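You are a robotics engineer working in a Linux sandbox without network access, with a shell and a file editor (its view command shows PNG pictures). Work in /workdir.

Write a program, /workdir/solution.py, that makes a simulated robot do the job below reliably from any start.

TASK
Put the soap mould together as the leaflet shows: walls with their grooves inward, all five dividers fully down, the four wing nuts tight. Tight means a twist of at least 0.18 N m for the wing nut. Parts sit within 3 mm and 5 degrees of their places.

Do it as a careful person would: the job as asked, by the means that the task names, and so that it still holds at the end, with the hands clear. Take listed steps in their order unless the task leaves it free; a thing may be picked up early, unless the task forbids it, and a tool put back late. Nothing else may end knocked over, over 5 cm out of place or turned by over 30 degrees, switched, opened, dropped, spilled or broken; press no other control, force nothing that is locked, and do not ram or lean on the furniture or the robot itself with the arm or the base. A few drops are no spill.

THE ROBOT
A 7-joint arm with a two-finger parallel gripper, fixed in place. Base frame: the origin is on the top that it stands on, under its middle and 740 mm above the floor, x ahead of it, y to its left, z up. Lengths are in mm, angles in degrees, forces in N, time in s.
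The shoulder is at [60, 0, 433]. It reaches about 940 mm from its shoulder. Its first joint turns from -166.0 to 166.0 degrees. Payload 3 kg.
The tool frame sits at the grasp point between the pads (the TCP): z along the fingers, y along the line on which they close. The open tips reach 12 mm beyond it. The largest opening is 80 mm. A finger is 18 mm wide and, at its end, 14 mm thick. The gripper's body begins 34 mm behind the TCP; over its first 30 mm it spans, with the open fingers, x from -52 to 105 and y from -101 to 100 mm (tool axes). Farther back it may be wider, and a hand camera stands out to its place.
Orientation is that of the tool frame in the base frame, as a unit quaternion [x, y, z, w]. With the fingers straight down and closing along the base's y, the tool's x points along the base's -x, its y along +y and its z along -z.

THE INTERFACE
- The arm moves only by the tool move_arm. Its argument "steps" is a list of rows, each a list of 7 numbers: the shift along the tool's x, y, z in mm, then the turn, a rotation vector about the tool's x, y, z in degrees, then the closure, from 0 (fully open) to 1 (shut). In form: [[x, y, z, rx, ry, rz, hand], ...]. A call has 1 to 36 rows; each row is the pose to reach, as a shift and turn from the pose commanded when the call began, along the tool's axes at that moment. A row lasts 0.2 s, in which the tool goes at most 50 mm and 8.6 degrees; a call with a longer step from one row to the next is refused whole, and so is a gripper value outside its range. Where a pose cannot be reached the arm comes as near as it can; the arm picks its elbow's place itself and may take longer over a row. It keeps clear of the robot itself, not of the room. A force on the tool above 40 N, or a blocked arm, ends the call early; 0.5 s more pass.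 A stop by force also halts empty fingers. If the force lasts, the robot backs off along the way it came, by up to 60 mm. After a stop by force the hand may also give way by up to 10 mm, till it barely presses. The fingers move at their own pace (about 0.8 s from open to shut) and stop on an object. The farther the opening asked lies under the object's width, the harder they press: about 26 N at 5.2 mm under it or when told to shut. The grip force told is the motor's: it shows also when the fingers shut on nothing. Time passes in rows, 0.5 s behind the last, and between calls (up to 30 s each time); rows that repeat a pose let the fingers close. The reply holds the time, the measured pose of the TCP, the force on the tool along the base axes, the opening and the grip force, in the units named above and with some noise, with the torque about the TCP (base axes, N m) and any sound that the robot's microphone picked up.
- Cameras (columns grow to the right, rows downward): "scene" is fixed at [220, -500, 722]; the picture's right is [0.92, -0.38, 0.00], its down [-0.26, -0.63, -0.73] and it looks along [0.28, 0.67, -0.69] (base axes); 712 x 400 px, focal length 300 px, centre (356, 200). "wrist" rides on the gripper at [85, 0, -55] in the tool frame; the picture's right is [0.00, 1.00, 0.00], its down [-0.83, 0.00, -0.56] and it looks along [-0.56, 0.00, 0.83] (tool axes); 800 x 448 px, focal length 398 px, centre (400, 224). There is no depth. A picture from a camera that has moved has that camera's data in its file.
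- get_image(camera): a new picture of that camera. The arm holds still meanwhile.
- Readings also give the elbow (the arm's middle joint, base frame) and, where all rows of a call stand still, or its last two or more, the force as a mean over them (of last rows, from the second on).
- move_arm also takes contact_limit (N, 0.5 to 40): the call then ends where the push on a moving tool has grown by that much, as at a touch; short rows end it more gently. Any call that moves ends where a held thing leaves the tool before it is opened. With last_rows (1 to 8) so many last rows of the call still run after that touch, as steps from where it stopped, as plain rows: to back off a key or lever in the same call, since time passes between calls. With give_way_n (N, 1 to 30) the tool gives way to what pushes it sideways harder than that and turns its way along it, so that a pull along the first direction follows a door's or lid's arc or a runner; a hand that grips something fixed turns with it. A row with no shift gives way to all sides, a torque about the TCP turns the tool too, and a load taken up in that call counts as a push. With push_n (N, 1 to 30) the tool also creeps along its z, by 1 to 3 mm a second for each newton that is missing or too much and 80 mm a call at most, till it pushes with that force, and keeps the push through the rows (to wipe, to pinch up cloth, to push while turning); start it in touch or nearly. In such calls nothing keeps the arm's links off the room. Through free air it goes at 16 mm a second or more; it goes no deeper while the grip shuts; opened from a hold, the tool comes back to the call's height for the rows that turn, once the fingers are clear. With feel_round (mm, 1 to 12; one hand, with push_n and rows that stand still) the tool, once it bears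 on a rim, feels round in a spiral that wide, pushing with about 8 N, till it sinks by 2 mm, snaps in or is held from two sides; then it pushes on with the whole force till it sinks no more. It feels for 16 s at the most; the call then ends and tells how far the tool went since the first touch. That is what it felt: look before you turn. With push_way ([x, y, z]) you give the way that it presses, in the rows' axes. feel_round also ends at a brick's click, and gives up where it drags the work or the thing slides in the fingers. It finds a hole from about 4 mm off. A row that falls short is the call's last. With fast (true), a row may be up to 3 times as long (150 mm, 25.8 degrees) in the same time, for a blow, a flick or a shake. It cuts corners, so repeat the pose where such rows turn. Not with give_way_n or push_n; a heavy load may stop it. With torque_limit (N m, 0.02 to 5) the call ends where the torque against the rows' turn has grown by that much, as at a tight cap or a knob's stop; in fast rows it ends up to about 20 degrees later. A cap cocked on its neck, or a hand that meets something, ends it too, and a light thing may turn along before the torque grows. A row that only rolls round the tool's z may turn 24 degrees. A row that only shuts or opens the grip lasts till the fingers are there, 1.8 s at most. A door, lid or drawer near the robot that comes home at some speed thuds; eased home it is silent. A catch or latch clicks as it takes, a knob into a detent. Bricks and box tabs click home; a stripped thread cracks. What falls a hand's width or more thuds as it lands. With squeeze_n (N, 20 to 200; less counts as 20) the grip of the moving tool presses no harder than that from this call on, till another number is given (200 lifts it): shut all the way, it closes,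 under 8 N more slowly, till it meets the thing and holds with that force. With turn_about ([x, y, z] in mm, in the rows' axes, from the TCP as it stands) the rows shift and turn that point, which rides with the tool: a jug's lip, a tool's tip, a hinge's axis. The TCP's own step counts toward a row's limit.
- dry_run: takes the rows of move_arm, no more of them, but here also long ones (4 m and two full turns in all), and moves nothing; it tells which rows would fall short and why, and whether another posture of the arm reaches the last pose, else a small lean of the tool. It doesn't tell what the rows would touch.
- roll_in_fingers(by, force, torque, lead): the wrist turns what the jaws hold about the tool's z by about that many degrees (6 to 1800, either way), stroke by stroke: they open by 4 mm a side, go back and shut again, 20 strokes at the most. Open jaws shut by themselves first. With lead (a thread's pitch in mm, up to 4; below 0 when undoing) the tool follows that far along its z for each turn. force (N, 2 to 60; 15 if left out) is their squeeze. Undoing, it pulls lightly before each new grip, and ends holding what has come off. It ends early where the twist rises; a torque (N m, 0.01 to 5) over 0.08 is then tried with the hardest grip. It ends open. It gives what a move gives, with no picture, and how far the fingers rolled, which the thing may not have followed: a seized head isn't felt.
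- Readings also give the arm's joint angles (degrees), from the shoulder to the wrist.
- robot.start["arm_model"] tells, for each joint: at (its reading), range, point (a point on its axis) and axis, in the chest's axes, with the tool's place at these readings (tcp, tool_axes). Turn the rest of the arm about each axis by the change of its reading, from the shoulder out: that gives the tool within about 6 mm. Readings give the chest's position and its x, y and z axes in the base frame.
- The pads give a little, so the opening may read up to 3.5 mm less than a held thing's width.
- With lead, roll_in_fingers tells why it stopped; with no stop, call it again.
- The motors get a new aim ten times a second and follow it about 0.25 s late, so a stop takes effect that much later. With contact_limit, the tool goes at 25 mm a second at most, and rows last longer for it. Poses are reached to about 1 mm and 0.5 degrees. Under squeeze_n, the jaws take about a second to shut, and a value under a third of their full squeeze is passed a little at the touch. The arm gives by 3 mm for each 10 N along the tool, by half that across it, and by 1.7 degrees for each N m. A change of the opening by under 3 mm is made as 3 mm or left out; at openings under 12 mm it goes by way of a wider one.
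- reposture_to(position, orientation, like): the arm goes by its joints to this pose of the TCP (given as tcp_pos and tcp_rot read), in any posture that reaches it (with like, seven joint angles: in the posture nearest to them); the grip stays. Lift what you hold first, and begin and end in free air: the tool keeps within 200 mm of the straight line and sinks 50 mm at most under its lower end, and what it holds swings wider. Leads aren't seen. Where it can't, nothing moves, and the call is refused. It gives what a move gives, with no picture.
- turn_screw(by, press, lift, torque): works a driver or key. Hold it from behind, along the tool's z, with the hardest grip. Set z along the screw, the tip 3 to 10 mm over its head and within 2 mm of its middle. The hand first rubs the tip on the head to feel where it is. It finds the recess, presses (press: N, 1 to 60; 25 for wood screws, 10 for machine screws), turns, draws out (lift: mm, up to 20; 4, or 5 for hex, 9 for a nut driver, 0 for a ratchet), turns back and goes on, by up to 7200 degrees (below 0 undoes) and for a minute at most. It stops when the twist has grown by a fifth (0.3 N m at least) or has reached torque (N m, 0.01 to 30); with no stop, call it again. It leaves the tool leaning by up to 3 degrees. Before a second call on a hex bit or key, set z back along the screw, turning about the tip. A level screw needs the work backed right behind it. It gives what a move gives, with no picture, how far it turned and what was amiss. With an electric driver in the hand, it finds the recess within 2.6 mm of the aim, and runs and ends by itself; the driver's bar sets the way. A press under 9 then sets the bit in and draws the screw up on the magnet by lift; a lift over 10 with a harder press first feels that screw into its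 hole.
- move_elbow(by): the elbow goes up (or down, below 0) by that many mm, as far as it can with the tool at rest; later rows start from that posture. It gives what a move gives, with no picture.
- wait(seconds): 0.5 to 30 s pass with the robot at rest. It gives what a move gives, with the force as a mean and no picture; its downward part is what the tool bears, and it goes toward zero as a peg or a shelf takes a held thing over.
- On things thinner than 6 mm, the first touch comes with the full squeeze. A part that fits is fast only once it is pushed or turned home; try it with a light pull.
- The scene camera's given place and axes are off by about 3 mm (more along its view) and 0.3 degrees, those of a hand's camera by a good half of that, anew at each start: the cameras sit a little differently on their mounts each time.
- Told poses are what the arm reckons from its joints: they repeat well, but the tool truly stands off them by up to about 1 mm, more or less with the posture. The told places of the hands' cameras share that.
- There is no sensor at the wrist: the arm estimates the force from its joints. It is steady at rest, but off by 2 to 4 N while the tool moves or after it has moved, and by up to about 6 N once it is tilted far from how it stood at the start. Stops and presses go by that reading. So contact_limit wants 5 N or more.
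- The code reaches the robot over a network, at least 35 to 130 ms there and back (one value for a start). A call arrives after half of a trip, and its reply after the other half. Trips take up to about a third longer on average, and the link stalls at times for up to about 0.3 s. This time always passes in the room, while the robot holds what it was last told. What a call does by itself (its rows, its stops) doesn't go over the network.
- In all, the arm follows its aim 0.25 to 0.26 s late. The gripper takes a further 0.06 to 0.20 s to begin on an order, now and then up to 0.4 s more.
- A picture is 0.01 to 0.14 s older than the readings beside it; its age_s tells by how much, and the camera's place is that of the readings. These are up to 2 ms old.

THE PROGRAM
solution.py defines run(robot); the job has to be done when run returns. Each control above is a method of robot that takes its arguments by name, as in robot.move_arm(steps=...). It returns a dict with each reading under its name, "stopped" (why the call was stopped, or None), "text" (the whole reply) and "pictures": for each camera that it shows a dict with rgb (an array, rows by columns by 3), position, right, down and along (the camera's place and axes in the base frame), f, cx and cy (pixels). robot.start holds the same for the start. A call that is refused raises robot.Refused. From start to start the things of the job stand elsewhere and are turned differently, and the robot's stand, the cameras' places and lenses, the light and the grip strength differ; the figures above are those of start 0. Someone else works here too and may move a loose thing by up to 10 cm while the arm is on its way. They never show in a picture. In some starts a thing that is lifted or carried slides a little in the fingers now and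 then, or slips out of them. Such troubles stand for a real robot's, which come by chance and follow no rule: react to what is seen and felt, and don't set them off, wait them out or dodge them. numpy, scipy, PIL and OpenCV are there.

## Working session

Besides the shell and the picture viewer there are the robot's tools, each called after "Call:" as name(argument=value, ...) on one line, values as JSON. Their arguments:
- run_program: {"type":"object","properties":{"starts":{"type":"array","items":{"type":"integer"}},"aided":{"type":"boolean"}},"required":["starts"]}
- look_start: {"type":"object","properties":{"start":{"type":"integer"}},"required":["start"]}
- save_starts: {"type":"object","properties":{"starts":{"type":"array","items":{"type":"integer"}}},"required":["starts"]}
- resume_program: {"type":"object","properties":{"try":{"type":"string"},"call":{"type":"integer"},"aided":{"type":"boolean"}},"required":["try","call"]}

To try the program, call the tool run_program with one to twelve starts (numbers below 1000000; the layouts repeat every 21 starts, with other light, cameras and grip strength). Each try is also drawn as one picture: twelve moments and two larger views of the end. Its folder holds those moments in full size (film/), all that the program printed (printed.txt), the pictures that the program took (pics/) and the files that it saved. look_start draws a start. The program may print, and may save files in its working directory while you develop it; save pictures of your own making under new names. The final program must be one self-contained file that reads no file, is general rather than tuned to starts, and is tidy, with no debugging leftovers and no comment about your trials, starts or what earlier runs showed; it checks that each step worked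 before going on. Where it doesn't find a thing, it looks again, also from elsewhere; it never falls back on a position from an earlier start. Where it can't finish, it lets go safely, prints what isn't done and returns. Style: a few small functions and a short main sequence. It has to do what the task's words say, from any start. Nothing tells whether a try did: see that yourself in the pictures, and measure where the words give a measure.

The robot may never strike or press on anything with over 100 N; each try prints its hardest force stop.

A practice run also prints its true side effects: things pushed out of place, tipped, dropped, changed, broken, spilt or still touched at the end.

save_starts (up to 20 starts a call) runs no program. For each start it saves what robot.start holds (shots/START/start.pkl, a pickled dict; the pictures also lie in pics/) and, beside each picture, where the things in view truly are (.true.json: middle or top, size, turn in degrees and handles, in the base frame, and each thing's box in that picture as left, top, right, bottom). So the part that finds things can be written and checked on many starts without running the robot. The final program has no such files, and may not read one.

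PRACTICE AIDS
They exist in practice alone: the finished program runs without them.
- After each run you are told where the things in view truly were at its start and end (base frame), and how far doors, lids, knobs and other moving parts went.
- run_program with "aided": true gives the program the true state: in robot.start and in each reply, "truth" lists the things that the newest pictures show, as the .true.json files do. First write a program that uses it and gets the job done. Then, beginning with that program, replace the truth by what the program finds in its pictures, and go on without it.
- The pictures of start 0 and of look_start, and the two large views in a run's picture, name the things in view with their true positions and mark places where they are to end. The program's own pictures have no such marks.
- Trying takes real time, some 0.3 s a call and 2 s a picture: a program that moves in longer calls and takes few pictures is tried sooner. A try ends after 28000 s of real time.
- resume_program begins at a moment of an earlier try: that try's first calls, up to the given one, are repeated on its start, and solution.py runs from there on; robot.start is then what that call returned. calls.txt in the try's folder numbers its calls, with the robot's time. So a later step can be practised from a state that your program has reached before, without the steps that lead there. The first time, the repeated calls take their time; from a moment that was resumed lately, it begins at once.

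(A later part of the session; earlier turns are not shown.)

```bash
cd /workdir; cat > summ2.py <<'E'
import json,pickle,sys,numpy as np
for s in range(int(sys.argv[1]),int(sys.argv[2])):
    d=pickle.load(open(f'shots/{s}/start.pkl','rb'))
    T={}
    for c in ('scene','wrist'):
        for t in json.load(open(f'shots/{s}/pics/000_{c}.true.json'))['things']:
            T[(t['name'],tuple(t['centre']) if 'centre' in t else str(t))]=t
    ts=[T[k] for k in sorted(T)]
    ld=[t for t in ts if t['name']=='long divider']; cd=[t for t in ts if t['name']=='cross divider']
    yaw=(ld[0]['yaw']+90) if ld else (cd[0]['yaw']+180)
    R=np.array([[np.cos(np.radians(yaw)),-np.sin(np.radians(yaw))],[np.sin(np.radians(yaw)),np.cos(np.radians(yaw))]])
    b=[t for t in ts if t['name']=='mould base']
    if b: o=np.array(b[0]['centre'][:2])
    elif len(ld)==2: o=np.mean([t['centre'][:2] for t in ld],0)-R@[195.5,30]
    else: o=np.mean([t['centre'][:2] for t in cd],0)-R@[-255,61]
    print('==',s,'base',o.round(),'yaw',yaw,'tcp',d['tcp_pos'],'cam',d['pictures']['scene']['position'],d['pictures']['scene']['f'])
    for t in ts:
        if t['name'] in('long wall','wing nut','leaflet') or t['name'] not in ('cross divider','long divider','end wall','mould base','soap mould board'):
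            l=R.T@(np.array(t['centre'][:2])-o)
            print('   ',t['name'],l.round(),t['centre'][2],'yaw',(t['yaw']-yaw+180)%360-180,'tilt',t['tilt'],'r',round(np.hypot(t['centre'][0]-60,t['centre'][1])))
    print('    others',[(t['name'][:5],(R.T@(np.array(t['centre'][:2])-o)).round().astype(int).tolist()) for t in ts if t['name'] in ('cross divider','long divider','end wall')])
E
python3 summ2.py 0 23
```

```text
== 0 base [ 500. -105.] yaw 0.0 tcp [514.7, 157.1, 308.3] cam [ 220. -500.  722.] 299.7
    long wall [270.  30.] 31.0 yaw -90.0 tilt 0 r 714
    long wall [374.  89.] 29.0 yaw 123.0 tilt 5 r 814
    wing nut [-135.  163.] 13.0 yaw -124.0 tilt 117 r 310
    wing nut [-98. 127.] 14.0 yaw 172.0 tilt 99 r 343
    wing nut [ 95. 168.] 13.0 yaw -171.0 tilt 117 r 539
    others [('cross', [-255, 16]), ('cross', [-255, 61]), ('cross', [-255, 106]), ('end w', [-255, -80]), ('end w', [-255, -32]), ('long ', [173, 30]), ('long ', [218, 30])]
== 1 base [ 527. -180.] yaw -45.0 tcp [316.0, -358.5, 271.6] cam [220.  500.  562.1] 258.3
    leaflet [ -33. -295.] 133.0 yaw 169.0 tilt 0 r 434
    long wall [270.  30.] 31.0 yaw -90.0 tilt 0 r 764
    long wall [334. -18.] 31.0 yaw 81.0 tilt 0 r 812
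    wing nut [-26. 163.] 13.0 yaw -29.0 tilt 117 r 566
    wing nut [174. 194.] 14.0 yaw -31.0 tilt 99 r 746
    wing nut [228. 167.] 14.0 yaw -177.0 tilt 99 r 779
    others [('cross', [-255, 16]), ('cross', [-255, 61]), ('cross', [-255, 105]), ('end w', [-255, -80]), ('end w', [-255, -32]), ('long ', [173, 30]), ('long ', [218, 30])]
== 2 base [ 500. -105.] yaw 0.0 tcp [447.3, 138.8, 297.5] cam [ 220. -500.  722.] 225.5
    long wall [276.  71.] 31.0 yaw -83.0 tilt 0 r 717
    long wall [400. 110.] 13.0 yaw 79.0 tilt 95 r 840
    wing nut [-61. 139.] 13.0 yaw -115.0 tilt 117 r 381
    wing nut [ 10. 180.] 14.0 yaw 83.0 tilt 99 r 456
    wing nut [140. 182.] 13.0 yaw 102.0 tilt 117 r 585
    wing nut [207. 176.] 13.0 yaw -121.0 tilt 117 r 651
    others [('cross', [-255, 16]), ('cross', [-255, 61]), ('cross', [-255, 106]), ('end w', [-255, -80]), ('end w', [-255, -32]), ('long ', [173, 30]), ('long ', [218, 30])]
== 3 base [ 492. -215.] yaw -45.0 tcp [493.1, -189.8, 301.3] cam [220.  500.  562.1] 291.3
    leaflet [   6. -310.] 133.0 yaw 171.0 tilt 0 r 489
    long wall [262. -59.] 31.0 yaw -90.0 tilt 0 r 726
    long wall [375.  45.] 29.0 yaw 128.0 tilt 5 r 856
    wing nut [-94. 111.] 13.0 yaw 3.0 tilt 117 r 449
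    wing nut [145. 152.] 14.0 yaw -136.0 tilt 99 r 675
    wing nut [ 91. 228.] 6.0 yaw 73.0 tilt 93 r 668
    wing nut [243. 148.] 13.0 yaw -74.0 tilt 117 r 763
    others [('cross', [-255, 15]), ('cross', [-255, 60]), ('cross', [-255, 105]), ('end w', [-255, -81]), ('end w', [-255, -33]), ('long ', [173, 29]), ('long ', [218, 30])]
== 4 base [499. 279.] yaw 45.0 tcp [236.8, 423.5, 260.3] cam [400. 500. 562.] 232.3
    long wall [269.  30.] 31.0 yaw -90.0 tilt 0 r 782
    long wall [346.  63.] 31.0 yaw -68.0 tilt 0 r 855
    wing nut [-103.  133.] 13.0 yaw 15.0 tilt 117 r 405
    wing nut [ 11. 190.] 13.0 yaw -28.0 tilt 117 r 525
    wing nut [ 69. 175.] 14.0 yaw -103.0 tilt 99 r 580
    wing nut [206. 180.] 14.0 yaw 65.0 tilt 99 r 717
    others [('cross', [-255, 107]), ('cross', [-255, 62]), ('cross', [-255, 16]), ('end w', [-255, -32]), ('end w', [-255, -80]), ('long ', [173, 30]), ('long ', [218, 30])]
== 5 base [550. -55.] yaw 0.0 tcp [483.8, 281.4, 278.2] cam [400.  650.  562.1] 272.3
    long wall [270.  30.] 31.0 yaw -90.0 tilt 0 r 760
    long wall [359. -24.] 31.0 yaw 71.0 tilt 0 r 853
    wing nut [-131.  158.] 13.0 yaw -52.0 tilt 117 r 373
    wing nut [  5. 165.] 13.0 yaw 92.0 tilt 117 r 507
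    wing nut [102. 163.] 14.0 yaw 75.0 tilt 99 r 602
    wing nut [164. 194.] 14.0 yaw 131.0 tilt 99 r 669
    others [('cross', [-255, 16]), ('cross', [-255, 61]), ('cross', [-255, 106]), ('end w', [-255, -80]), ('end w', [-255, -32]), ('long ', [173, 30]), ('long ', [218, 30])]
== 6 base [550. -55.] yaw 0.0 tcp [362.9, 354.1, 356.5] cam [ 50.  500.  562.1] 312.1
    long wall [270.  30.] 31.0 yaw -90.0 tilt 0 r 760
    long wall [359.  14.] 31.0 yaw -73.0 tilt 0 r 850
    wing nut [-122.  181.] 13.0 yaw -48.0 tilt 117 r 389
    wing nut [-32. 231.] 6.0 yaw 178.0 tilt 99 r 491
    wing nut [-22. 121.] 13.0 yaw 36.0 tilt 117 r 473
    wing nut [101. 189.] 14.0 yaw -56.0 tilt 99 r 606
    others [('cross', [-255, 16]), ('cross', [-255, 61]), ('cross', [-255, 106]), ('end w', [-255, -80]), ('end w', [-255, -32]), ('long ', [173, 30]), ('long ', [218, 30])]
== 7 base [550. 195.] yaw 0.0 tcp [175.0, 368.8, 317.9] cam [400.  650.  561.5] 276.9
    long wall [270.  30.] 31.0 yaw -90.0 tilt 0 r 793
    long wall [325.  30.] 31.0 yaw -90.0 tilt 0 r 845
    wing nut [-67. 193.] 14.0 yaw 18.0 tilt 99 r 574
    wing nut [ -1. 203.] 13.0 yaw 80.0 tilt 117 r 630
    wing nut [ 16. 144.] 14.0 yaw 104.0 tilt 99 r 609
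    wing nut [ 32. 212.] 12.0 yaw -115.0 tilt 142 r 662
    others [('cross', [-255, 16]), ('cross', [-255, 61]), ('cross', [-255, 106]), ('end w', [-255, -80]), ('end w', [-255, -32]), ('long ', [173, 30]), ('long ', [218, 30])]
== 8 base [500. 195.] yaw 0.0 tcp [243.2, 497.9, 301.1] cam [400.  650.  562.1] 288.7
    long wall [270.  30.] 31.0 yaw -90.0 tilt 0 r 745
    long wall [353.  50.] 31.0 yaw 104.0 tilt 0 r 830
    wing nut [-114.  128.] 13.0 yaw 32.0 tilt 117 r 459
    wing nut [-103.  174.] 14.0 yaw -162.0 tilt 99 r 500
    wing nut [ 17. 196.] 13.0 yaw -177.0 tilt 117 r 601
    wing nut [100. 124.] 14.0 yaw 161.0 tilt 99 r 627
    others [('cross', [-255, 16]), ('cross', [-255, 61]), ('cross', [-255, 106]), ('end w', [-255, -80]), ('end w', [-255, -32]), ('long ', [173, 30]), ('long ', [218, 30])]
== 9 base [500. 195.] yaw 0.0 tcp [421.4, 240.6, 359.2] cam [400.  500.  722.1] 251.6
    leaflet [ -60. -282.] 133.0 yaw -179.0 tilt 0 r 390
    long wall [270.  30.] 31.0 yaw -90.0 tilt 0 r 745
    long wall [325. 123.] 31.0 yaw 98.0 tilt 0 r 828
    wing nut [-140.  208.] 14.0 yaw 46.0 tilt 99 r 502
    wing nut [-29. 136.] 13.0 yaw -115.0 tilt 117 r 528
    wing nut [-16. 223.] 7.0 yaw 10.0 tilt 91 r 595
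    wing nut [119. 149.] 13.0 yaw 108.0 tilt 117 r 656
    others [('cross', [-255, 16]), ('cross', [-255, 61]), ('cross', [-255, 106]), ('end w', [-255, -80]), ('end w', [-255, -32]), ('long ', [173, 30]), ('long ', [218, 30])]
== 10 base [500. 195.] yaw 0.0 tcp [481.3, -61.3, 309.7] cam [220.  500.  722.1] 255.4
    leaflet [ -21. -336.] 133.0 yaw 173.0 tilt 0 r 442
    long wall [270.  30.] 31.0 yaw -90.0 tilt 0 r 745
    long wall [350.  49.] 31.0 yaw -84.0 tilt 0 r 827
    wing nut [-37. 205.] 14.0 yaw 2.0 tilt 99 r 568
    wing nut [-15. 117.] 14.0 yaw 11.0 tilt 99 r 527
    wing nut [ 63. 207.] 13.0 yaw -166.0 tilt 118 r 644
    wing nut [127. 185.] 13.0 yaw -46.0 tilt 117 r 683
    others [('cross', [-255, 16]), ('cross', [-255, 61]), ('cross', [-255, 106]), ('end w', [-255, -80]), ('end w', [-255, -32]), ('long ', [173, 30]), ('long ', [218, 30])]
== 11 base [500. 195.] yaw 0.0 tcp [458.5, 320.8, 318.3] cam [ 50.  500.  561.6] 323.4
    leaflet [  42. -249.] 133.0 yaw -174.0 tilt 0 r 485
    long wall [270.  30.] 31.0 yaw -90.0 tilt 0 r 745
    long wall [325.  30.] 31.0 yaw -90.0 tilt 0 r 797
    wing nut [-202.  207.] 13.0 yaw -123.0 tilt 125 r 467
    wing nut [-78. 163.] 14.0 yaw -96.0 tilt 99 r 509
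    wing nut [-21. 184.] 14.0 yaw 109.0 tilt 99 r 565
    wing nut [108. 159.] 13.0 yaw 1.0 tilt 117 r 652
    others [('cross', [-255, 16]), ('cross', [-255, 61]), ('cross', [-255, 106]), ('end w', [-255, -80]), ('end w', [-255, -32]), ('long ', [173, 30]), ('long ', [218, 30])]
== 12 base [550. 145.] yaw 0.0 tcp [453.7, -171.9, 339.8] cam [ 50.  500.  561.6] 214.5
    leaflet [ -63. -278.] 133.0 yaw -176.0 tilt 0 r 447
    long wall [274.  52.] 31.0 yaw 90.0 tilt 0 r 789
    long wall [325.  30.] 31.0 yaw -90.0 tilt 0 r 834
    wing nut [-131.  181.] 14.0 yaw 147.0 tilt 99 r 485
    wing nut [-40. 151.] 13.0 yaw 97.0 tilt 117 r 539
    wing nut [ 73. 181.] 13.0 yaw -62.0 tilt 117 r 651
    wing nut [226. 176.] 14.0 yaw -11.0 tilt 99 r 785
    others [('cross', [-255, 16]), ('cross', [-255, 61]), ('cross', [-255, 106]), ('end w', [-255, -80]), ('end w', [-255, -32]), ('long ', [173, 30]), ('long ', [218, 30])]
== 13 base [500. 195.] yaw 0.0 tcp [454.4, 326.9, 300.5] cam [ 50.  500.  562.1] 315.8
    long wall [270.  30.] 31.0 yaw -90.0 tilt 0 r 745
    long wall [357.   1.] 31.0 yaw -73.0 tilt 0 r 821
    wing nut [-98. 193.] 14.0 yaw 80.0 tilt 99 r 517
    wing nut [ 26. 197.] 13.0 yaw 177.0 tilt 117 r 609
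    wing nut [ 28. 149.] 14.0 yaw -94.0 tilt 99 r 581
    wing nut [ 79. 202.] 13.0 yaw -43.0 tilt 117 r 653
    others [('cross', [-255, 16]), ('cross', [-255, 61]), ('cross', [-255, 106]), ('end w', [-255, -80]), ('end w', [-255, -32]), ('long ', [173, 30]), ('long ', [218, 30])]
== 14 base [550. 145.] yaw 0.0 tcp [472.1, -110.8, 286.3] cam [400. 500. 562.] 290.3
    leaflet [ -60. -259.] 133.0 yaw -174.0 tilt 0 r 445
    long wall [289.  91.] 31.0 yaw 91.0 tilt 0 r 814
    long wall [353.  15.] 31.0 yaw 93.0 tilt 0 r 858
    wing nut [-160.  187.] 14.0 yaw 100.0 tilt 99 r 468
    wing nut [-100.  212.] 12.0 yaw -136.0 tilt 142 r 529
    wing nut [-51. 124.] 14.0 yaw -17.0 tilt 99 r 515
    wing nut [150. 178.] 13.0 yaw 0.0 tilt 117 r 717
    others [('cross', [-255, 16]), ('cross', [-255, 61]), ('cross', [-255, 106]), ('end w', [-255, -80]), ('end w', [-255, -32]), ('long ', [173, 30]), ('long ', [218, 30])]
== 15 base [ 279. -428.] yaw -45.0 tcp [196.1, -431.1, 301.1] cam [ 400. -650.  562.] 265.5
    leaflet [  22. -329.] 133.0 yaw -177.0 tilt 0 r 676
    long wall [270.  31.] 31.0 yaw -90.0 tilt 0 r 737
    long wall [371. 103.] 30.0 yaw -121.0 tilt 6 r 829
    wing nut [-55. 195.] 14.0 yaw 86.0 tilt 99 r 405
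    wing nut [-15. 163.] 13.0 yaw -138.0 tilt 117 r 443
    wing nut [ 45. 179.] 13.0 yaw -99.0 tilt 117 r 503
    wing nut [159. 176.] 14.0 yaw 177.0 tilt 99 r 617
    others [('cross', [-255, 16]), ('cross', [-255, 62]), ('cross', [-255, 107]), ('end w', [-255, -79]), ('end w', [-255, -32]), ('long ', [173, 30]), ('long ', [218, 30])]
== 16 base [ 527. -180.] yaw -45.0 tcp [483.4, 39.7, 334.7] cam [ 50.  650.  722.1] 300.8
    long wall [318. -44.] 31.0 yaw -88.0 tilt 0 r 792
    long wall [270.  30.] 31.0 yaw -90.0 tilt 0 r 764
    wing nut [-156.  165.] 13.0 yaw 179.0 tilt 117 r 475
    wing nut [ 91. 168.] 14.0 yaw 3.0 tilt 99 r 662
    wing nut [103. 214.] 12.0 yaw 106.0 tilt 142 r 698
    wing nut [144. 183.] 14.0 yaw 8.0 tilt 99 r 714
    others [('cross', [-255, 16]), ('cross', [-255, 61]), ('cross', [-255, 105]), ('end w', [-255, -80]), ('end w', [-255, -32]), ('long ', [173, 30]), ('long ', [218, 30])]
== 17 base [550. 145.] yaw 0.0 tcp [229.7, 429.4, 327.8] cam [400. 500. 722.] 313.8
    long wall [270.  30.] 31.0 yaw -90.0 tilt 0 r 780
    long wall [349.  27.] 31.0 yaw 91.0 tilt 0 r 856
    wing nut [-89. 210.] 13.0 yaw -56.0 tilt 120 r 536
    wing nut [-56. 144.] 14.0 yaw -55.0 tilt 99 r 521
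    wing nut [-37. 211.] 12.0 yaw -106.0 tilt 142 r 576
    wing nut [143. 155.] 13.0 yaw 88.0 tilt 117 r 700
    others [('cross', [-255, 16]), ('cross', [-255, 61]), ('cross', [-255, 106]), ('end w', [-255, -80]), ('end w', [-255, -32]), ('long ', [173, 30]), ('long ', [218, 30])]
== 18 base [550. 245.] yaw 0.0 tcp [512.1, -72.1, 357.4] cam [400.  650.  722.1] 214.5
    leaflet [ -10. -305.] 133.0 yaw -166.0 tilt 0 r 484
    long wall [256.   5.] 31.0 yaw -87.0 tilt 0 r 787
    long wall [331.  -5.] 31.0 yaw -96.0 tilt 0 r 855
    wing nut [-156.  106.] 14.0 yaw -60.0 tilt 99 r 485
    wing nut [-155.  222.] 10.0 yaw 126.0 tilt 119 r 575
    wing nut [-21. 206.] 13.0 yaw 155.0 tilt 119 r 651
    wing nut [ 79. 177.] 13.0 yaw -10.0 tilt 117 r 708
    others [('cross', [-255, 16]), ('cross', [-255, 61]), ('cross', [-255, 106]), ('end w', [-255, -80]), ('end w', [-255, -32]), ('long ', [173, 30]), ('long ', [218, 30])]
== 19 base [550. -55.] yaw 0.0 tcp [494.0, 183.6, 318.9] cam [220. 500. 562.] 214.5
    long wall [270.  30.] 31.0 yaw -90.0 tilt 0 r 760
    long wall [369.  43.] 30.0 yaw -116.0 tilt 7 r 859
    wing nut [-21. 121.] 13.0 yaw -140.0 tilt 117 r 474
    wing nut [ -7. 215.] 12.0 yaw -93.0 tilt 140 r 509
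    wing nut [ 65. 171.] 14.0 yaw 115.0 tilt 99 r 567
    wing nut [161. 187.] 14.0 yaw 172.0 tilt 99 r 664
    others [('cross', [-255, 16]), ('cross', [-255, 61]), ('cross', [-255, 106]), ('end w', [-255, -80]), ('end w', [-255, -32]), ('long ', [173, 30]), ('long ', [218, 30])]
== 20 base [550. 145.] yaw 0.0 tcp [527.9, 5.4, 340.3] cam [400. 650. 562.] 317.4
    leaflet [ -51. -297.] 133.0 yaw 164.0 tilt 0 r 465
    long wall [270.  30.] 31.0 yaw -90.0 tilt 0 r 780
    long wall [351.  27.] 31.0 yaw 71.0 tilt 0 r 858
    wing nut [-218.  203.] 14.0 yaw -84.0 tilt 99 r 442
    wing nut [-136.  184.] 14.0 yaw 86.0 tilt 99 r 483
    wing nut [106. 195.] 13.0 yaw -150.0 tilt 117 r 686
    wing nut [204. 161.] 13.0 yaw 66.0 tilt 117 r 758
    others [('cross', [-255, 16]), ('cross', [-255, 61]), ('cross', [-255, 106]), ('end w', [-255, -80]), ('end w', [-255, -32]), ('long ', [173, 30]), ('long ', [218, 30])]
== 21 base [ 500. -105.] yaw 0.0 tcp [422.9, -238.3, 345.7] cam [220. 500. 722.] 262.5
    leaflet [  31. -321.] 133.0 yaw -175.0 tilt 0 r 635
    long wall [270.  30.] 31.0 yaw -90.0 tilt 0 r 714
    long wall [374.  89.] 29.0 yaw 123.0 tilt 5 r 814
    wing nut [-205.  214.] 12.0 yaw 159.0 tilt 142 r 259
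    wing nut [-135.  163.] 13.0 yaw -124.0 tilt 117 r 310
    wing nut [-98. 127.] 14.0 yaw 172.0 tilt 99 r 343
    wing nut [ 95. 168.] 13.0 yaw -171.0 tilt 117 r 539
    others [('cross', [-255, 16]), ('cross', [-255, 61]), ('cross', [-255, 106]), ('end w', [-255, -80]), ('end w', [-255, -32]), ('long ', [173, 30]), ('long ', [218, 30])]
== 22 base [ 527. -180.] yaw -45.0 tcp [378.5, -376.6, 268.4] cam [ 50.  650.  722.1] 294.0
    leaflet [ -33. -295.] 133.0 yaw 169.0 tilt 0 r 434
    long wall [270.  30.] 31.0 yaw -90.0 tilt 0 r 764
    long wall [334. -18.] 31.0 yaw 81.0 tilt 0 r 812
    wing nut [-26. 163.] 13.0 yaw -29.0 tilt 117 r 566
    wing nut [174. 194.] 14.0 yaw -31.0 tilt 99 r 746
    wing nut [228. 167.] 14.0 yaw -177.0 tilt 99 r 779
    others [('cross', [-255, 16]), ('cross', [-255, 61]), ('cross', [-255, 105]), ('end w', [-255, -80]), ('end w', [-255, -32]), ('long ', [173, 30]), ('long ', [218, 30])]
```

```bash
cd /workdir; cat > lib0.py <<'E'
import numpy as np
from scipy.spatial.transform import Rotation as Rot
def Rz(a): return Rot.from_euler('z',a,degrees=True).as_matrix()
def Rx(a): return Rot.from_euler('x',a,degrees=True).as_matrix()
def Ry(a): return Rot.from_euler('y',a,degrees=True).as_matrix()
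DOWN=np.diag([-1.,1,-1])
CAM=np.array([85.,0,-55]); ALONG=np.array([-0.5617,0,0.8274])
class Arm:
    def __init__(s,robot):
        s.r=robot; s.take(robot.start); s.g=0
    def take(s,r):
        s.last=r; s.p=np.array(r['tcp_pos'],float); s.R=Rot.from_quat(r['tcp_rot']).as_matrix(); return r
    def go(s,p,R=None,g=None,step=45,turn=8,**kw):
        if R is None: R=s.R
        if g is not None: s.g=g
        d=s.R.T@(np.array(p,float)-s.p); w=Rot.from_matrix(s.R.T@R).as_rotvec(degrees=True)
        n=int(max(1,np.ceil(np.linalg.norm(d)/step),np.ceil(np.linalg.norm(w)/turn)))
        rows=[[*(d*(i+1)/n),*(w*(i+1)/n),s.g] for i in range(n)]
        rows=[[float(x) for x in r] for r in rows]
        r=s.take(s.r.move_arm(steps=rows,**kw))
        print('go',np.round(p,1),'->',r['tcp_pos'],r['stopped'],r['joint angles'],r['ft_force'],list(r['pictures']))
        return r
    def look(s,target,dist,yaw,pitch=0,name=None):
        # pitch 0: tool straight down ; pitch 34: camera straight down
        R=Rz(yaw)@DOWN@Ry(pitch)
        c=np.array(target,float)-dist*(R@ALONG)
        s.go(c-R@CAM,R)
        return s.r.get_image(camera='wrist')
E
cat > solution.py <<'E'
import sys; sys.path.insert(0,'/workdir')
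from lib0 import *
def run(robot):
    a=Arm(robot)
    print(robot.start['truth'][:2] if 'truth' in robot.start else None)
    r=a.go([500,250,330],DOWN)
    print(r['text']); print(r.keys())
    L=np.array([542,-54,140])
    r=a.look(L,330,-84,-15)
    print(r['text'])
    for dx in (-110,0,110):
        for dz in (50,-50):
            a.look(L+[dx,dx*0.1-dz*0.5,dz],200,-84,-15)
    a.go([500,250,300],DOWN)
    a.look([500,195,30],420,0,34)
    a.look([500,195,30],250,0,34)
    a.look([500,195,30],250,0,0)
    a.look([750,225,30],220,0,0)
    a.look([750,225,30],250,0,20)
    a.look([673,225,30],170,0,-10)
    a.look([245,200,30],250,90,0)
    a.look([245,301,30],170,-90,0)
    a.look([245,163,30],200,-90,0)
    a.look([608,354,14],130,0,0)
    a.look([479,379,14],130,0,0)
    a.look([422,358,14],130,0,0)
E
```

```text
(no output)
```

Call:
run_program(starts=[11], aided=true)

```text
start 11: the program ran to its end; ended at 47 s after 40 calls; force stops 0; side effects: none; picture: runs/004_start11/film.png
truly, at the start (base frame, mm): long wall middle [825.0, 225.0, 31.0], turned -90.0 degrees; end wall middle [245.0, 163.0, 31.0], turned -180.0 degrees; long wall middle [770.0, 225.0, 31.0], turned -90.0 degrees; end wall middle [245.0, 115.0, 31.0], turned -180.0 degrees; long divider middle [718.0, 225.0, 39.0], turned -90.0 degrees; long divider middle [673.0, 225.0, 39.0], turned -90.0 degrees; cross divider middle [245.0, 211.0, 39.0], turned 180.0 degrees; cross divider middle [245.0, 256.0, 39.0], turned -180.0 degrees; cross divider middle [245.0, 301.0, 39.0], turned -180.0 degrees; wing nut middle [422.0, 358.0, 14.0], turned -96.0 degrees; wing nut middle [479.0, 379.0, 14.0], turned 109.0 degrees; wing nut middle [608.0, 354.0, 13.0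], turned 1.0 degrees; wing nut middle [298.0, 402.0, 13.0], turned -123.0 degrees; soap mould board middle [500.0, 250.0, 10.0], turned -180.0 degrees; mould base middle [500.0, 195.0, 48.0], turned 180.0 degrees; leaflet middle [542.0, -54.0, 133.0], turned -174.0 degrees
truly, at the end (base frame, mm): end wall middle [245.0, 163.0, 31.0], turned -180.0 degrees; end wall middle [245.0, 115.0, 31.0], turned -180.0 degrees; cross divider middle [245.0, 211.0, 39.0], turned 180.0 degrees; cross divider middle [245.0, 256.0, 39.0], turned -180.0 degrees; cross divider middle [245.0, 301.0, 39.0], turned -180.0 degrees; wing nut middle [422.0, 358.0, 14.0], turned -96.0 degrees; wing nut middle [479.0, 379.0, 14.0], turned 109.0 degrees; wing nut middle [298.0, 402.0, 13.0], turned -123.0 degrees; soap mould board middle [500.0, 250.0, 10.0], turned -180.0 degrees; mould base middle [500.0, 195.0, 48.0], turned 180.0 degrees; leaflet middle [542.0, -54.0, 133.0], turned -174.0 degrees
, "joints allow a turn about the tool's z of", 'chest position', 'chest axes', 'truth', 'pictures'])
go [526.   98.5 324.6] -> [526.3, 99.3, 325.0] None [23.8, -1.7, -7.8, 137.4, -20.0, 48.9, 114.2] [0.9, 0.4, 2.7] []
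taken
go [426.3 -35.3 289.6] -> [426.4, -35.8, 290.1] None [14.8, -17.6, -18.1, 160.7, -33.5, 38.5, 108.3] [1.1, -1.3, 1.5] []
go [426.3  14.7 189.6] -> [426.1, 14.1, 188.3] None [-82.0, -36.1, 106.0, 157.9, 52.3, 26.0, 59.5] [0.0, -1.7, 2.1] []
go [536.3 -24.3 289.6] -> [536.5, -24.6, 290.8] None [-89.5, -39.8, 92.5, 140.1, 37.4, 43.7, 59.1] [-0.4, -0.4, 2.6] []
go [536.3  25.7 189.6] -> [536.2, 26.4, 188.9] None [-99.9, -44.6, 114.5, 138.1, 48.5, 34.4, 61.2] [-0.2, -0.9, 0.9] []
go [646.3 -13.3 289.6] -> [646.8, -13.3, 290.2] None [-111.2, -46.5, 107.3, 117.5, 38.3, 51.3, 61.3] [-0.1, -0.7, 1.2] []
go [646.3  36.7 189.6] -> [646.6, 36.2, 189.2] None [-114.3, -54.4, 119.2, 115.8, 46.5, 44.3, 64.1] [0.4, -0.7, 2.2] []
go [500 250 300] -> [500.0, 250.7, 300.7] None [-78.3, -12.5, 108.1, 134.7, 17.5, 42.5, 17.0] [0.5, -0.3, 1.7] []
go [538.5 195.  356.9] -> [538.2, 195.0, 356.0] None [-113.2, -31.7, 122.0, 100.9, 29.6, 98.5, -0.4] [0.8, -0.5, 2.7] []
go [539.  195.  186.9] -> [539.7, 194.1, 187.1] None [-120.0, -46.6, 132.4, 104.2, 39.3, 83.6, -7.2] [0.2, 1.0, 3.2] []
go [444.6 195.  181.8] -> [444.2, 195.7, 182.0] None [-86.2, -25.5, 121.3, 146.5, 49.4, 28.7, -7.6] [-0.2, -0.6, 0.7] []
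go [711.4 225.  157. ] -> [710.8, 226.4, 155.6] None [-124.1, -59.2, 133.9, 89.1, 49.9, 54.5, -7.2] [-0.4, -0.5, 0.1] []
go [749.9 225.  191.6] -> [750.1, 225.3, 192.4] None [-145.8, -72.8, 137.6, 44.7, 43.5, 92.7, 4.1] [1.0, 0.9, 2.3] []
go [647.8 225.  112.5] -> [648.0, 224.6, 114.6] None [-110.1, -59.6, 131.2, 107.5, 68.9, 37.0, -18.7] [-0.2, 0.6, 0.1] []
go [245.  144.6 181.8] -> [265.6, 150.3, 178.1] None [-26.5, -28.3, 88.9, 173.8, 79.0, 28.9, -100.1] [0.2, 0.6, 1.6] []
go [245.  311.5 115.7] -> [245.6, 311.0, 114.3] None [-49.6, -39.0, 126.7, 150.6, 82.9, 30.5, 92.4] [0.6, -1.2, 0.5] []
go [245.  190.3 140.5] -> [244.5, 190.7, 139.1] None [-45.5, -27.0, 117.3, 167.0, 90.8, 23.7, 73.8] [0.6, -0.3, 0.3] []
go [620.  354.   66.6] -> [620.0, 355.2, 65.6] None [-106.9, -70.8, 131.4, 89.8, 64.9, 51.9, -0.8] [-0.2, 1.0, 1.4] []
go [491.  379.   66.6] -> [490.8, 379.4, 66.7] None [-89.4, -61.6, 132.7, 111.0, 71.2, 43.1, -1.2] [-0.6, 0.4, 1.2] []
go [434.  358.   66.6] -> [433.7, 358.3, 67.0] None [-83.6, -56.1, 134.3, 121.7, 74.0, 38.0, -3.3] [0.6, -0.7, 0.5] []
```

```bash
cd /workdir; ls -R runs/004_start11 | head -90; head -40 runs/004_start11/printed.txt; cat runs/004_start11/calls.txt | head
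```

```text
runs/004_start11:
calls.txt
film
film.png
pics
printed.txt
solution.py

runs/004_start11/film:
00_0s.png
01_6s.png
02_6s.png
03_11s.png
04_19s.png
05_24s.png
06_24s.png
07_30s.png
08_39s.png
09_44s.png
10_44s.png
11_47s.png

runs/004_start11/pics:
000_scene.json
000_scene.png
000_wrist.json
000_wrist.png
003_wrist.json
003_wrist.png
006_wrist.json
006_wrist.png
008_wrist.json
008_wrist.png
011_wrist.json
011_wrist.png
013_wrist.json
013_wrist.png
015_wrist.json
015_wrist.png
017_wrist.json
017_wrist.png
021_wrist.json
021_wrist.png
023_wrist.json
023_wrist.png
026_wrist.json
026_wrist.png
028_wrist.json
028_wrist.png
030_wrist.json
030_wrist.png
033_wrist.json
033_wrist.png
035_wrist.json
035_wrist.png
038_wrist.json
038_wrist.png
040_wrist.json
040_wrist.png
043_wrist.json
043_wrist.png
045_wrist.json
045_wrist.png
047_wrist.json
047_wrist.png
[{'name': 'long wall', 'centre': [825.0, 225.0, 31.0], 'size': [244.0, 18.0, 45.0], 'yaw': -90.0, 'tilt': 0, 'foot_top_z': [8.0, 53.0]}, {'name': 'end wall', 'centre': [245.0, 163.0, 31.0], 'size': [132.0, 8.0, 45.0], 'yaw': -180.0, 'tilt': 0, 'foot_top_z': [8.0, 53.0]}]
go [500 250 330] -> [500.0, 249.0, 330.1] None [33.4, 0.7, -3.9, 133.9, 0.3, 45.4, 29.2] [0.7, -0.3, 1.3] []
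time: 1.0
tcp_pos: [500.0, 249.0, 330.1]
tcp_rot: [0.0, 1.0, 0.001, -0.001]
ft_force: [0.7, -0.3, 1.3]
torque: [0.07, 0.25, 0.35]
opening: 80.2
grip_force: 0.1
joint angles: [33.4, 0.7, -3.9, 133.9, 0.3, 45.4, 29.2]
elbow: [135.0, 43.1, 748.1]
joints allow a turn about the tool's z of: [80.0, -230.0]
chest position: [-0.2, -0.0, 433.2]
chest axes: [[1.0, 0.0, 0.0], [0.0, 1.0, 0.0], [0.0, 0.0, 1.0]]
dict_keys(['stopped', 'text', 'time', 'tcp_pos', 'tcp_rot', 'ft_force', 'torque', 'opening', 'grip_force', 'joint angles', 'elbow', "joints allow a turn about the tool's z of", 'chest position', 'chest axes', 'truth', 'pictures'])
go [526.   98.5 324.6] -> [526.3, 99.3, 325.0] None [23.8, -1.7, -7.8, 137.4, -20.0, 48.9, 114.2] [0.9, 0.4, 2.7] []
taken
go [426.3 -35.3 289.6] -> [426.4, -35.8, 290.1] None [14.8, -17.6, -18.1, 160.7, -33.5, 38.5, 108.3] [1.1, -1.3, 1.5] []
go [426.3  14.7 189.6] -> [426.1, 14.1, 188.3] None [-82.0, -36.1, 106.0, 157.9, 52.3, 26.0, 59.5] [0.0, -1.7, 2.1] []
go [536.3 -24.3 289.6] -> [536.5, -24.6, 290.8] None [-89.5, -39.8, 92.5, 140.1, 37.4, 43.7, 59.1] [-0.4, -0.4, 2.6] []
go [536.3  25.7 189.6] -> [536.2, 26.4, 188.9] None [-99.9, -44.6, 114.5, 138.1, 48.5, 34.4, 61.2] [-0.2, -0.9, 0.9] []
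go [646.3 -13.3 289.6] -> [646.8, -13.3, 290.2] None [-111.2, -46.5, 107.3, 117.5, 38.3, 51.3, 61.3] [-0.1, -0.7, 1.2] []
go [646.3  36.7 189.6] -> [646.6, 36.2, 189.2] None [-114.3, -54.4, 119.2, 115.8, 46.5, 44.3, 64.1] [0.4, -0.7, 2.2] []
go [500 250 300] -> [500.0, 250.7, 300.7] None [-78.3, -12.5, 108.1, 134.7, 17.5, 42.5, 17.0] [0.5, -0.3, 1.7] []
go [538.5 195.  356.9] -> [538.2, 195.0, 356.0] None [-113.2, -31.7, 122.0, 100.9, 29.6, 98.5, -0.4] [0.8, -0.5, 2.7] []
go [539.  195.  186.9] -> [539.7, 194.1, 187.1] None [-120.0, -46.6, 132.4, 104.2, 39.3, 83.6, -7.2] [0.2, 1.0, 3.2] []
go [444.6 195.  181.8] -> [444.2, 195.7, 182.0] None [-86.2, -25.5, 121.3, 146.5, 49.4, 28.7, -7.6] [-0.2, -0.6, 0.7] []
go [711.4 225.  157. ] -> [710.8, 226.4, 155.6] None [-124.1, -59.2, 133.9, 89.1, 49.9, 54.5, -7.2] [-0.4, -0.5, 0.1] []
go [749.9 225.  191.6] -> [750.1, 225.3, 192.4] None [-145.8, -72.8, 137.6, 44.7, 43.5, 92.7, 4.1] [1.0, 0.9, 2.3] []
go [647.8 225.  112.5] -> [648.0, 224.6, 114.6] None [-110.1, -59.6, 131.2, 107.5, 68.9, 37.0, -18.7] [-0.2, 0.6, 0.1] []
go [245.  144.6 181.8] -> [265.6, 150.3, 178.1] None [-26.5, -28.3, 88.9, 173.8, 79.0, 28.9, -100.1] [0.2, 0.6, 1.6] []
go [245.  311.5 115.7] -> [245.6, 311.0, 114.3] None [-49.6, -39.0, 126.7, 150.6, 82.9, 30.5, 92.4] [0.6, -1.2, 0.5] []
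go [245.  190.3 140.5] -> [244.5, 190.7, 139.1] None [-45.5, -27.0, 117.3, 167.0, 90.8, 23.7, 73.8] [0.6, -0.3, 0.3] []
go [620.  354.   66.6] -> [620.0, 355.2, 65.6] None [-106.9, -70.8, 131.4, 89.8, 64.9, 51.9, -0.8] [-0.2, 1.0, 1.4] []
go [491.  379.   66.6] -> [490.8, 379.4, 66.7] None [-89.4, -61.6, 132.7, 111.0, 71.2, 43.1, -1.2] [-0.6, 0.4, 1.2] []
go [434.  358.   66.6] -> [433.7, 358.3, 67.0] None [-83.6, -56.1, 134.3, 121.7, 74.0, 38.0, -3.3] [0.6, -0.7, 0.5] []
1 1.0 s move_arm
2 3.9 s move_arm
3 4.0 s get_image
4 5.6 s move_arm
5 5.7 s get_image
6 9.5 s move_arm
7 9.7 s get_image
8 11.3 s move_arm
9 11.4 s get_image
10 12.7 s move_arm
```

View /workdir/runs/004_start11/film.png

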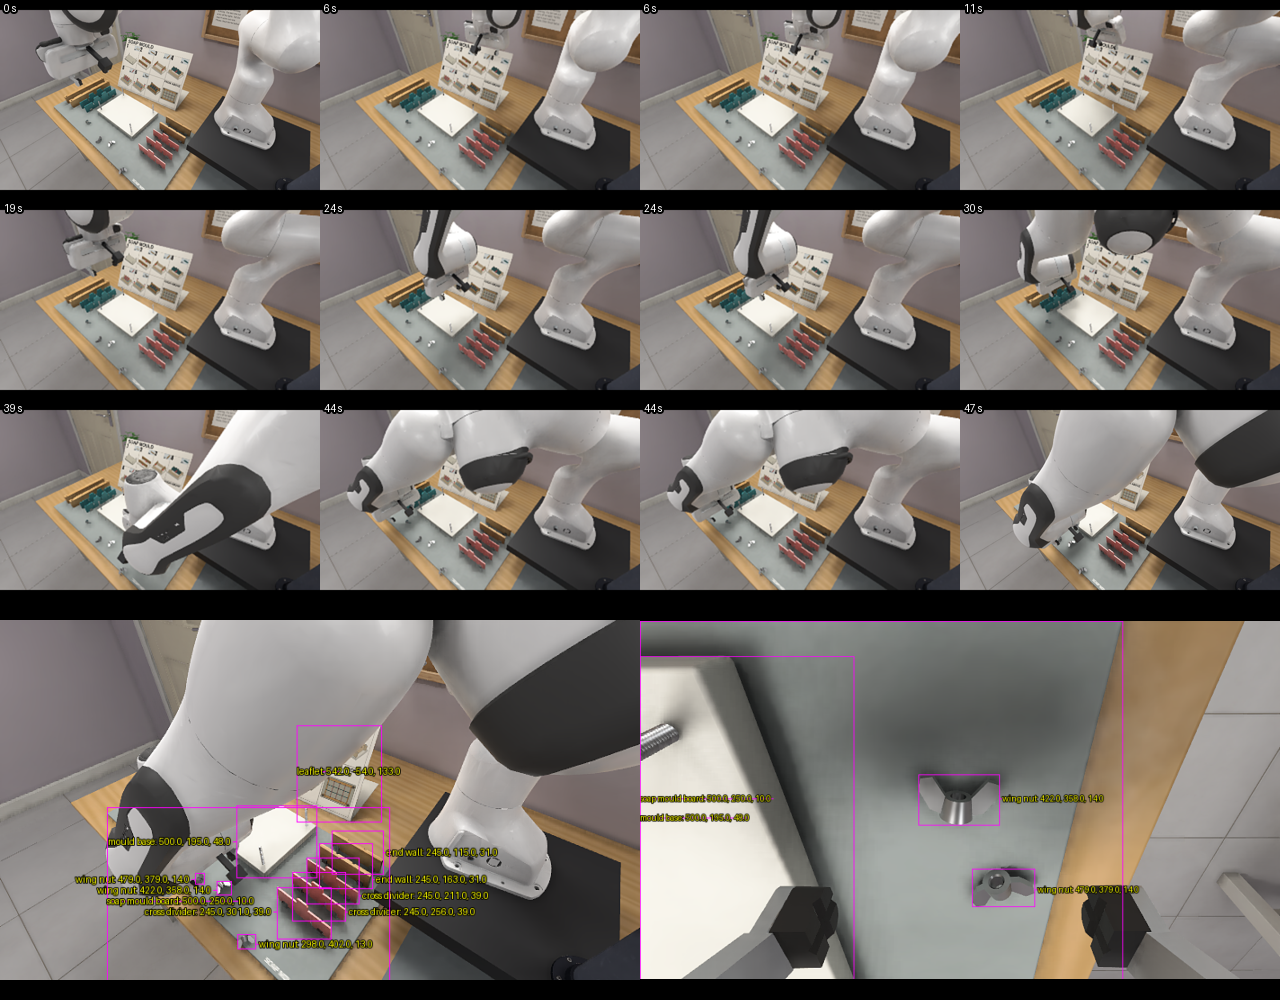

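```bash
cd /workdir; cat > mont.py <<'E'
import sys
from PIL import Image
out=sys.argv[1]; cols=int(sys.argv[2]); sc=float(sys.argv[3]); fs=sys.argv[4:]
ims=[Image.open(f).convert('RGB') for f in fs]
ims=[i.resize((int(i.width*sc),int(i.height*sc)),Image.LANCZOS) for i in ims]
w=max(i.width for i in ims); h=max(i.height for i in ims)
im=Image.new('RGB',(w*cols,h*((len(ims)+cols-1)//cols)))
for k,i in enumerate(ims): im.paste(i,((k%cols)*w,(k//cols)*h))
im.save(out)
E
P=runs/004_start11/pics; python3 mont.py pics/a.png 1 2 $P/003_wrist.png; python3 mont.py pics/b.png 2 1 $P/0{06,08,11,13,15,17}_wrist.png
```

```text
(no output)
```

View /workdir/pics/a.png

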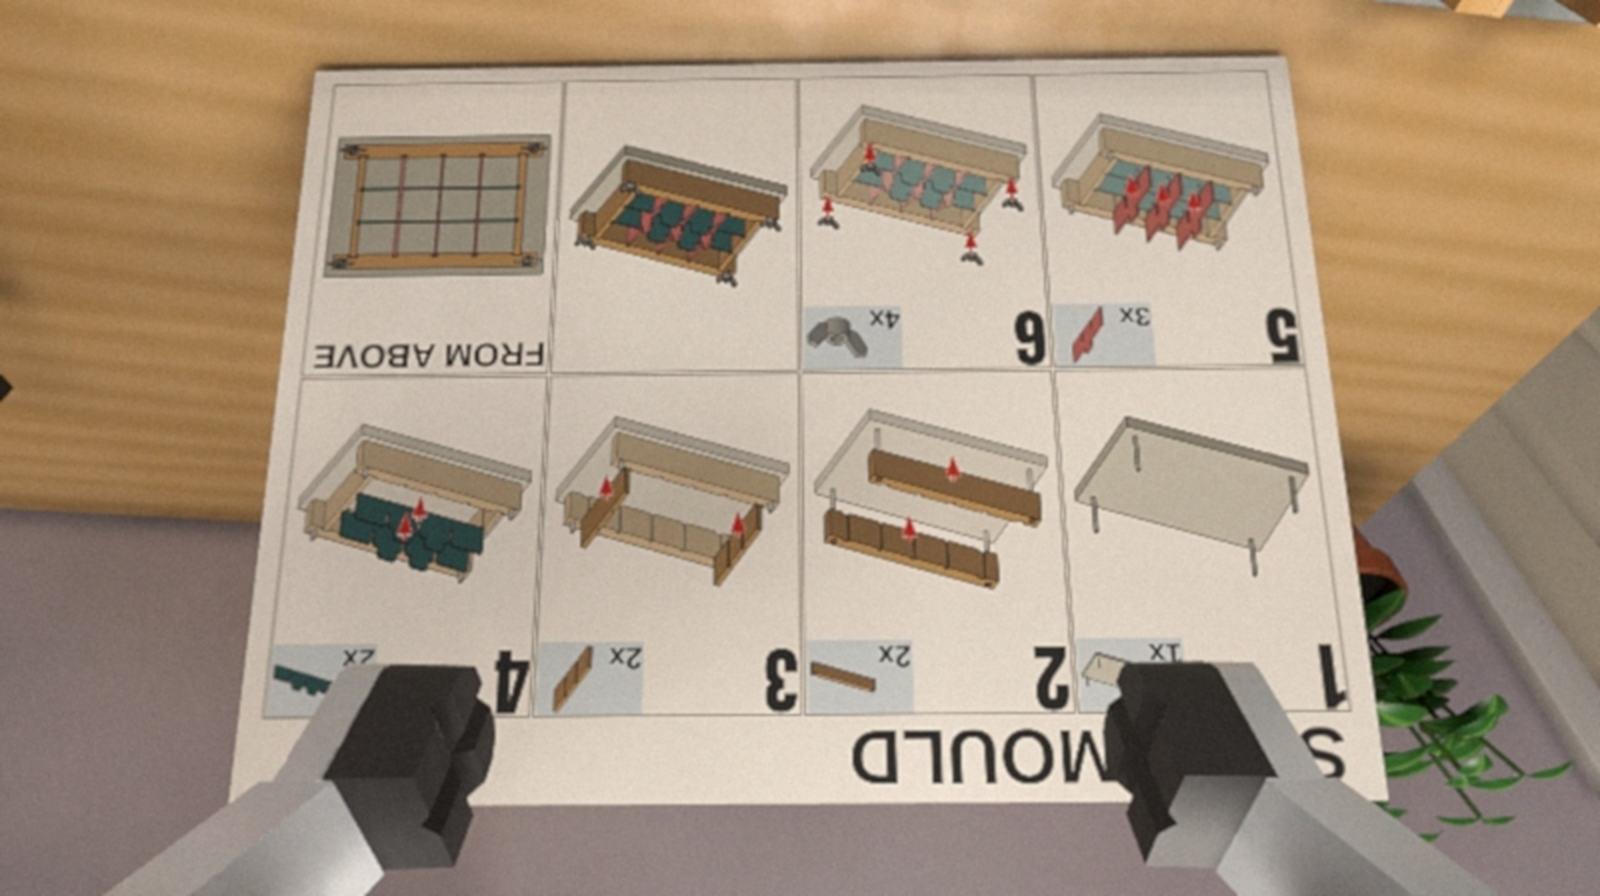

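View /workdir/pics/b.png

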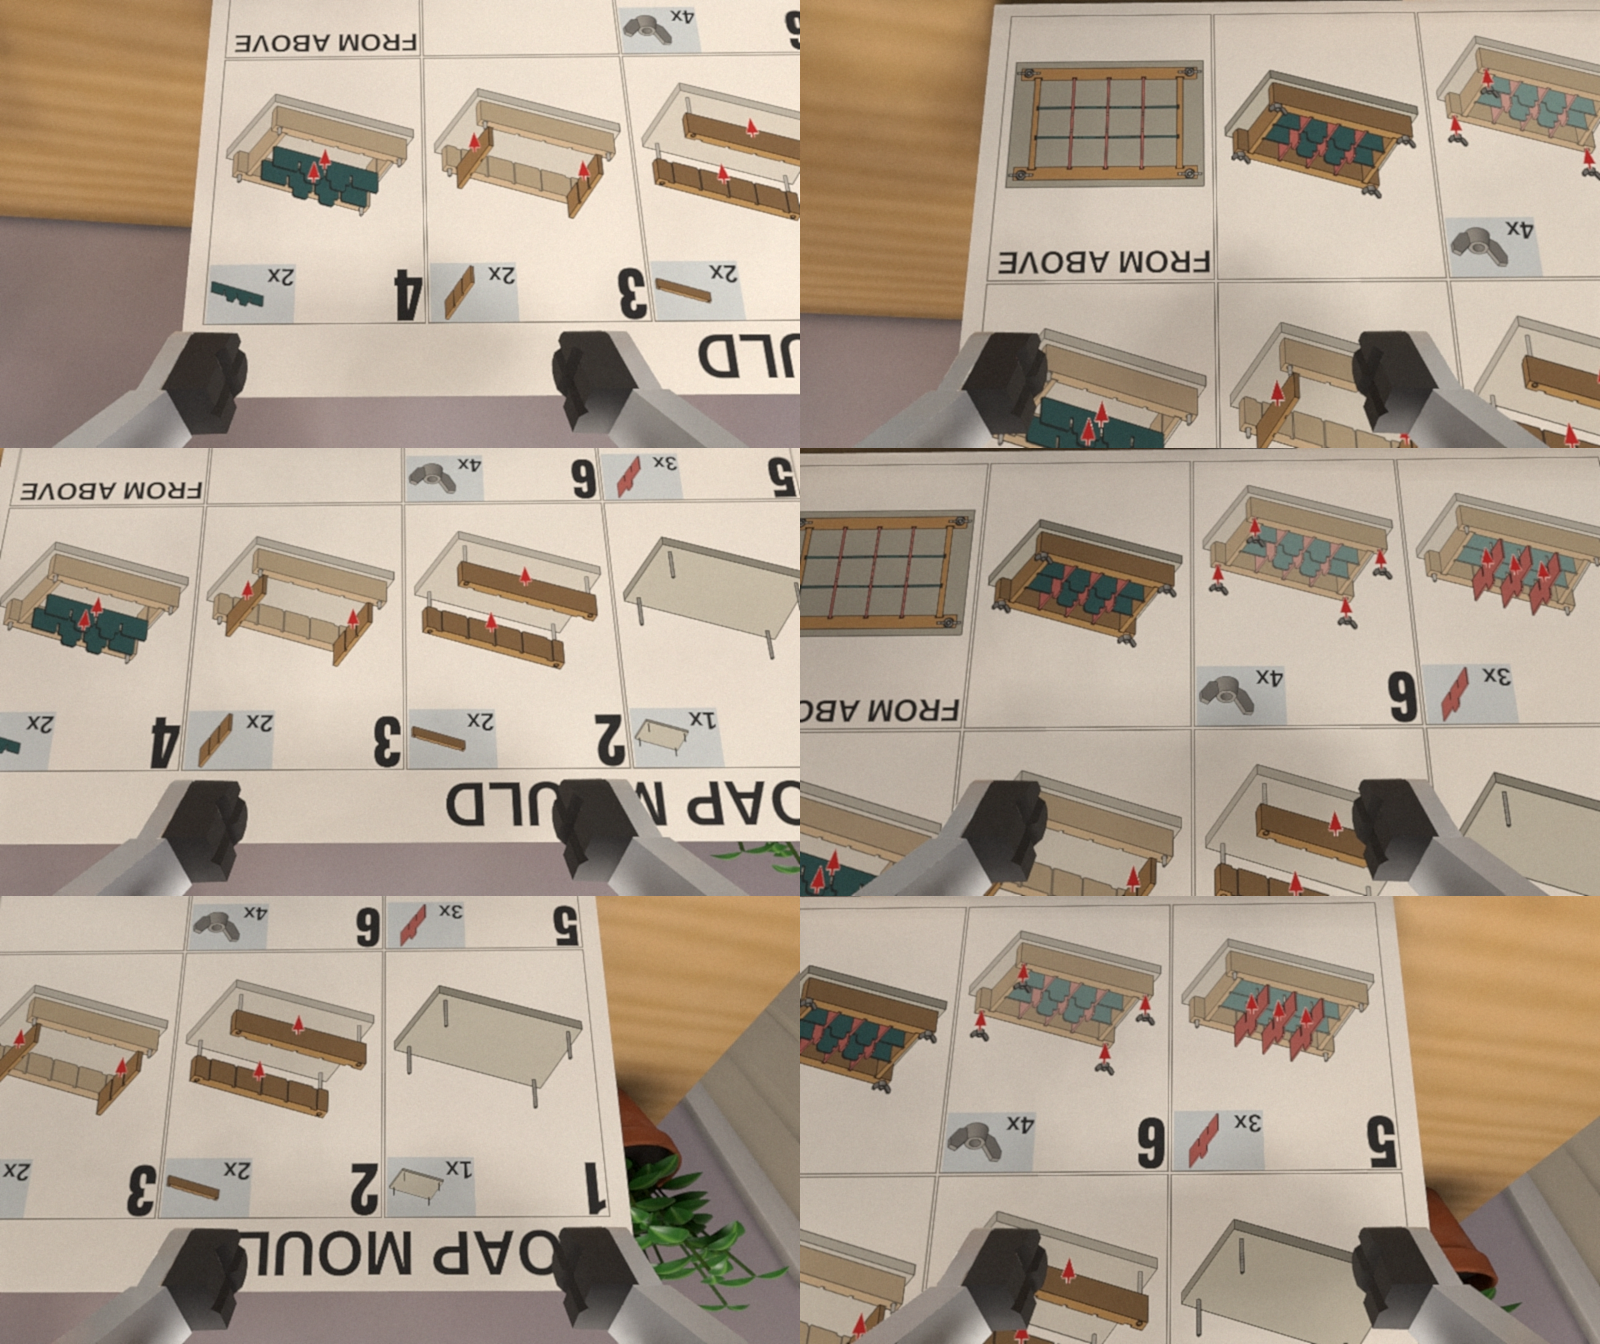

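```bash
cd /workdir; P=runs/004_start11/pics; python3 mont.py pics/a.png 2 1 $P/0{21,23,26,28,30,33}_wrist.png; python3 mont.py pics/b.png 2 1 $P/0{35,38,40,43,45,47}_wrist.png
```

```text
(no output)
```

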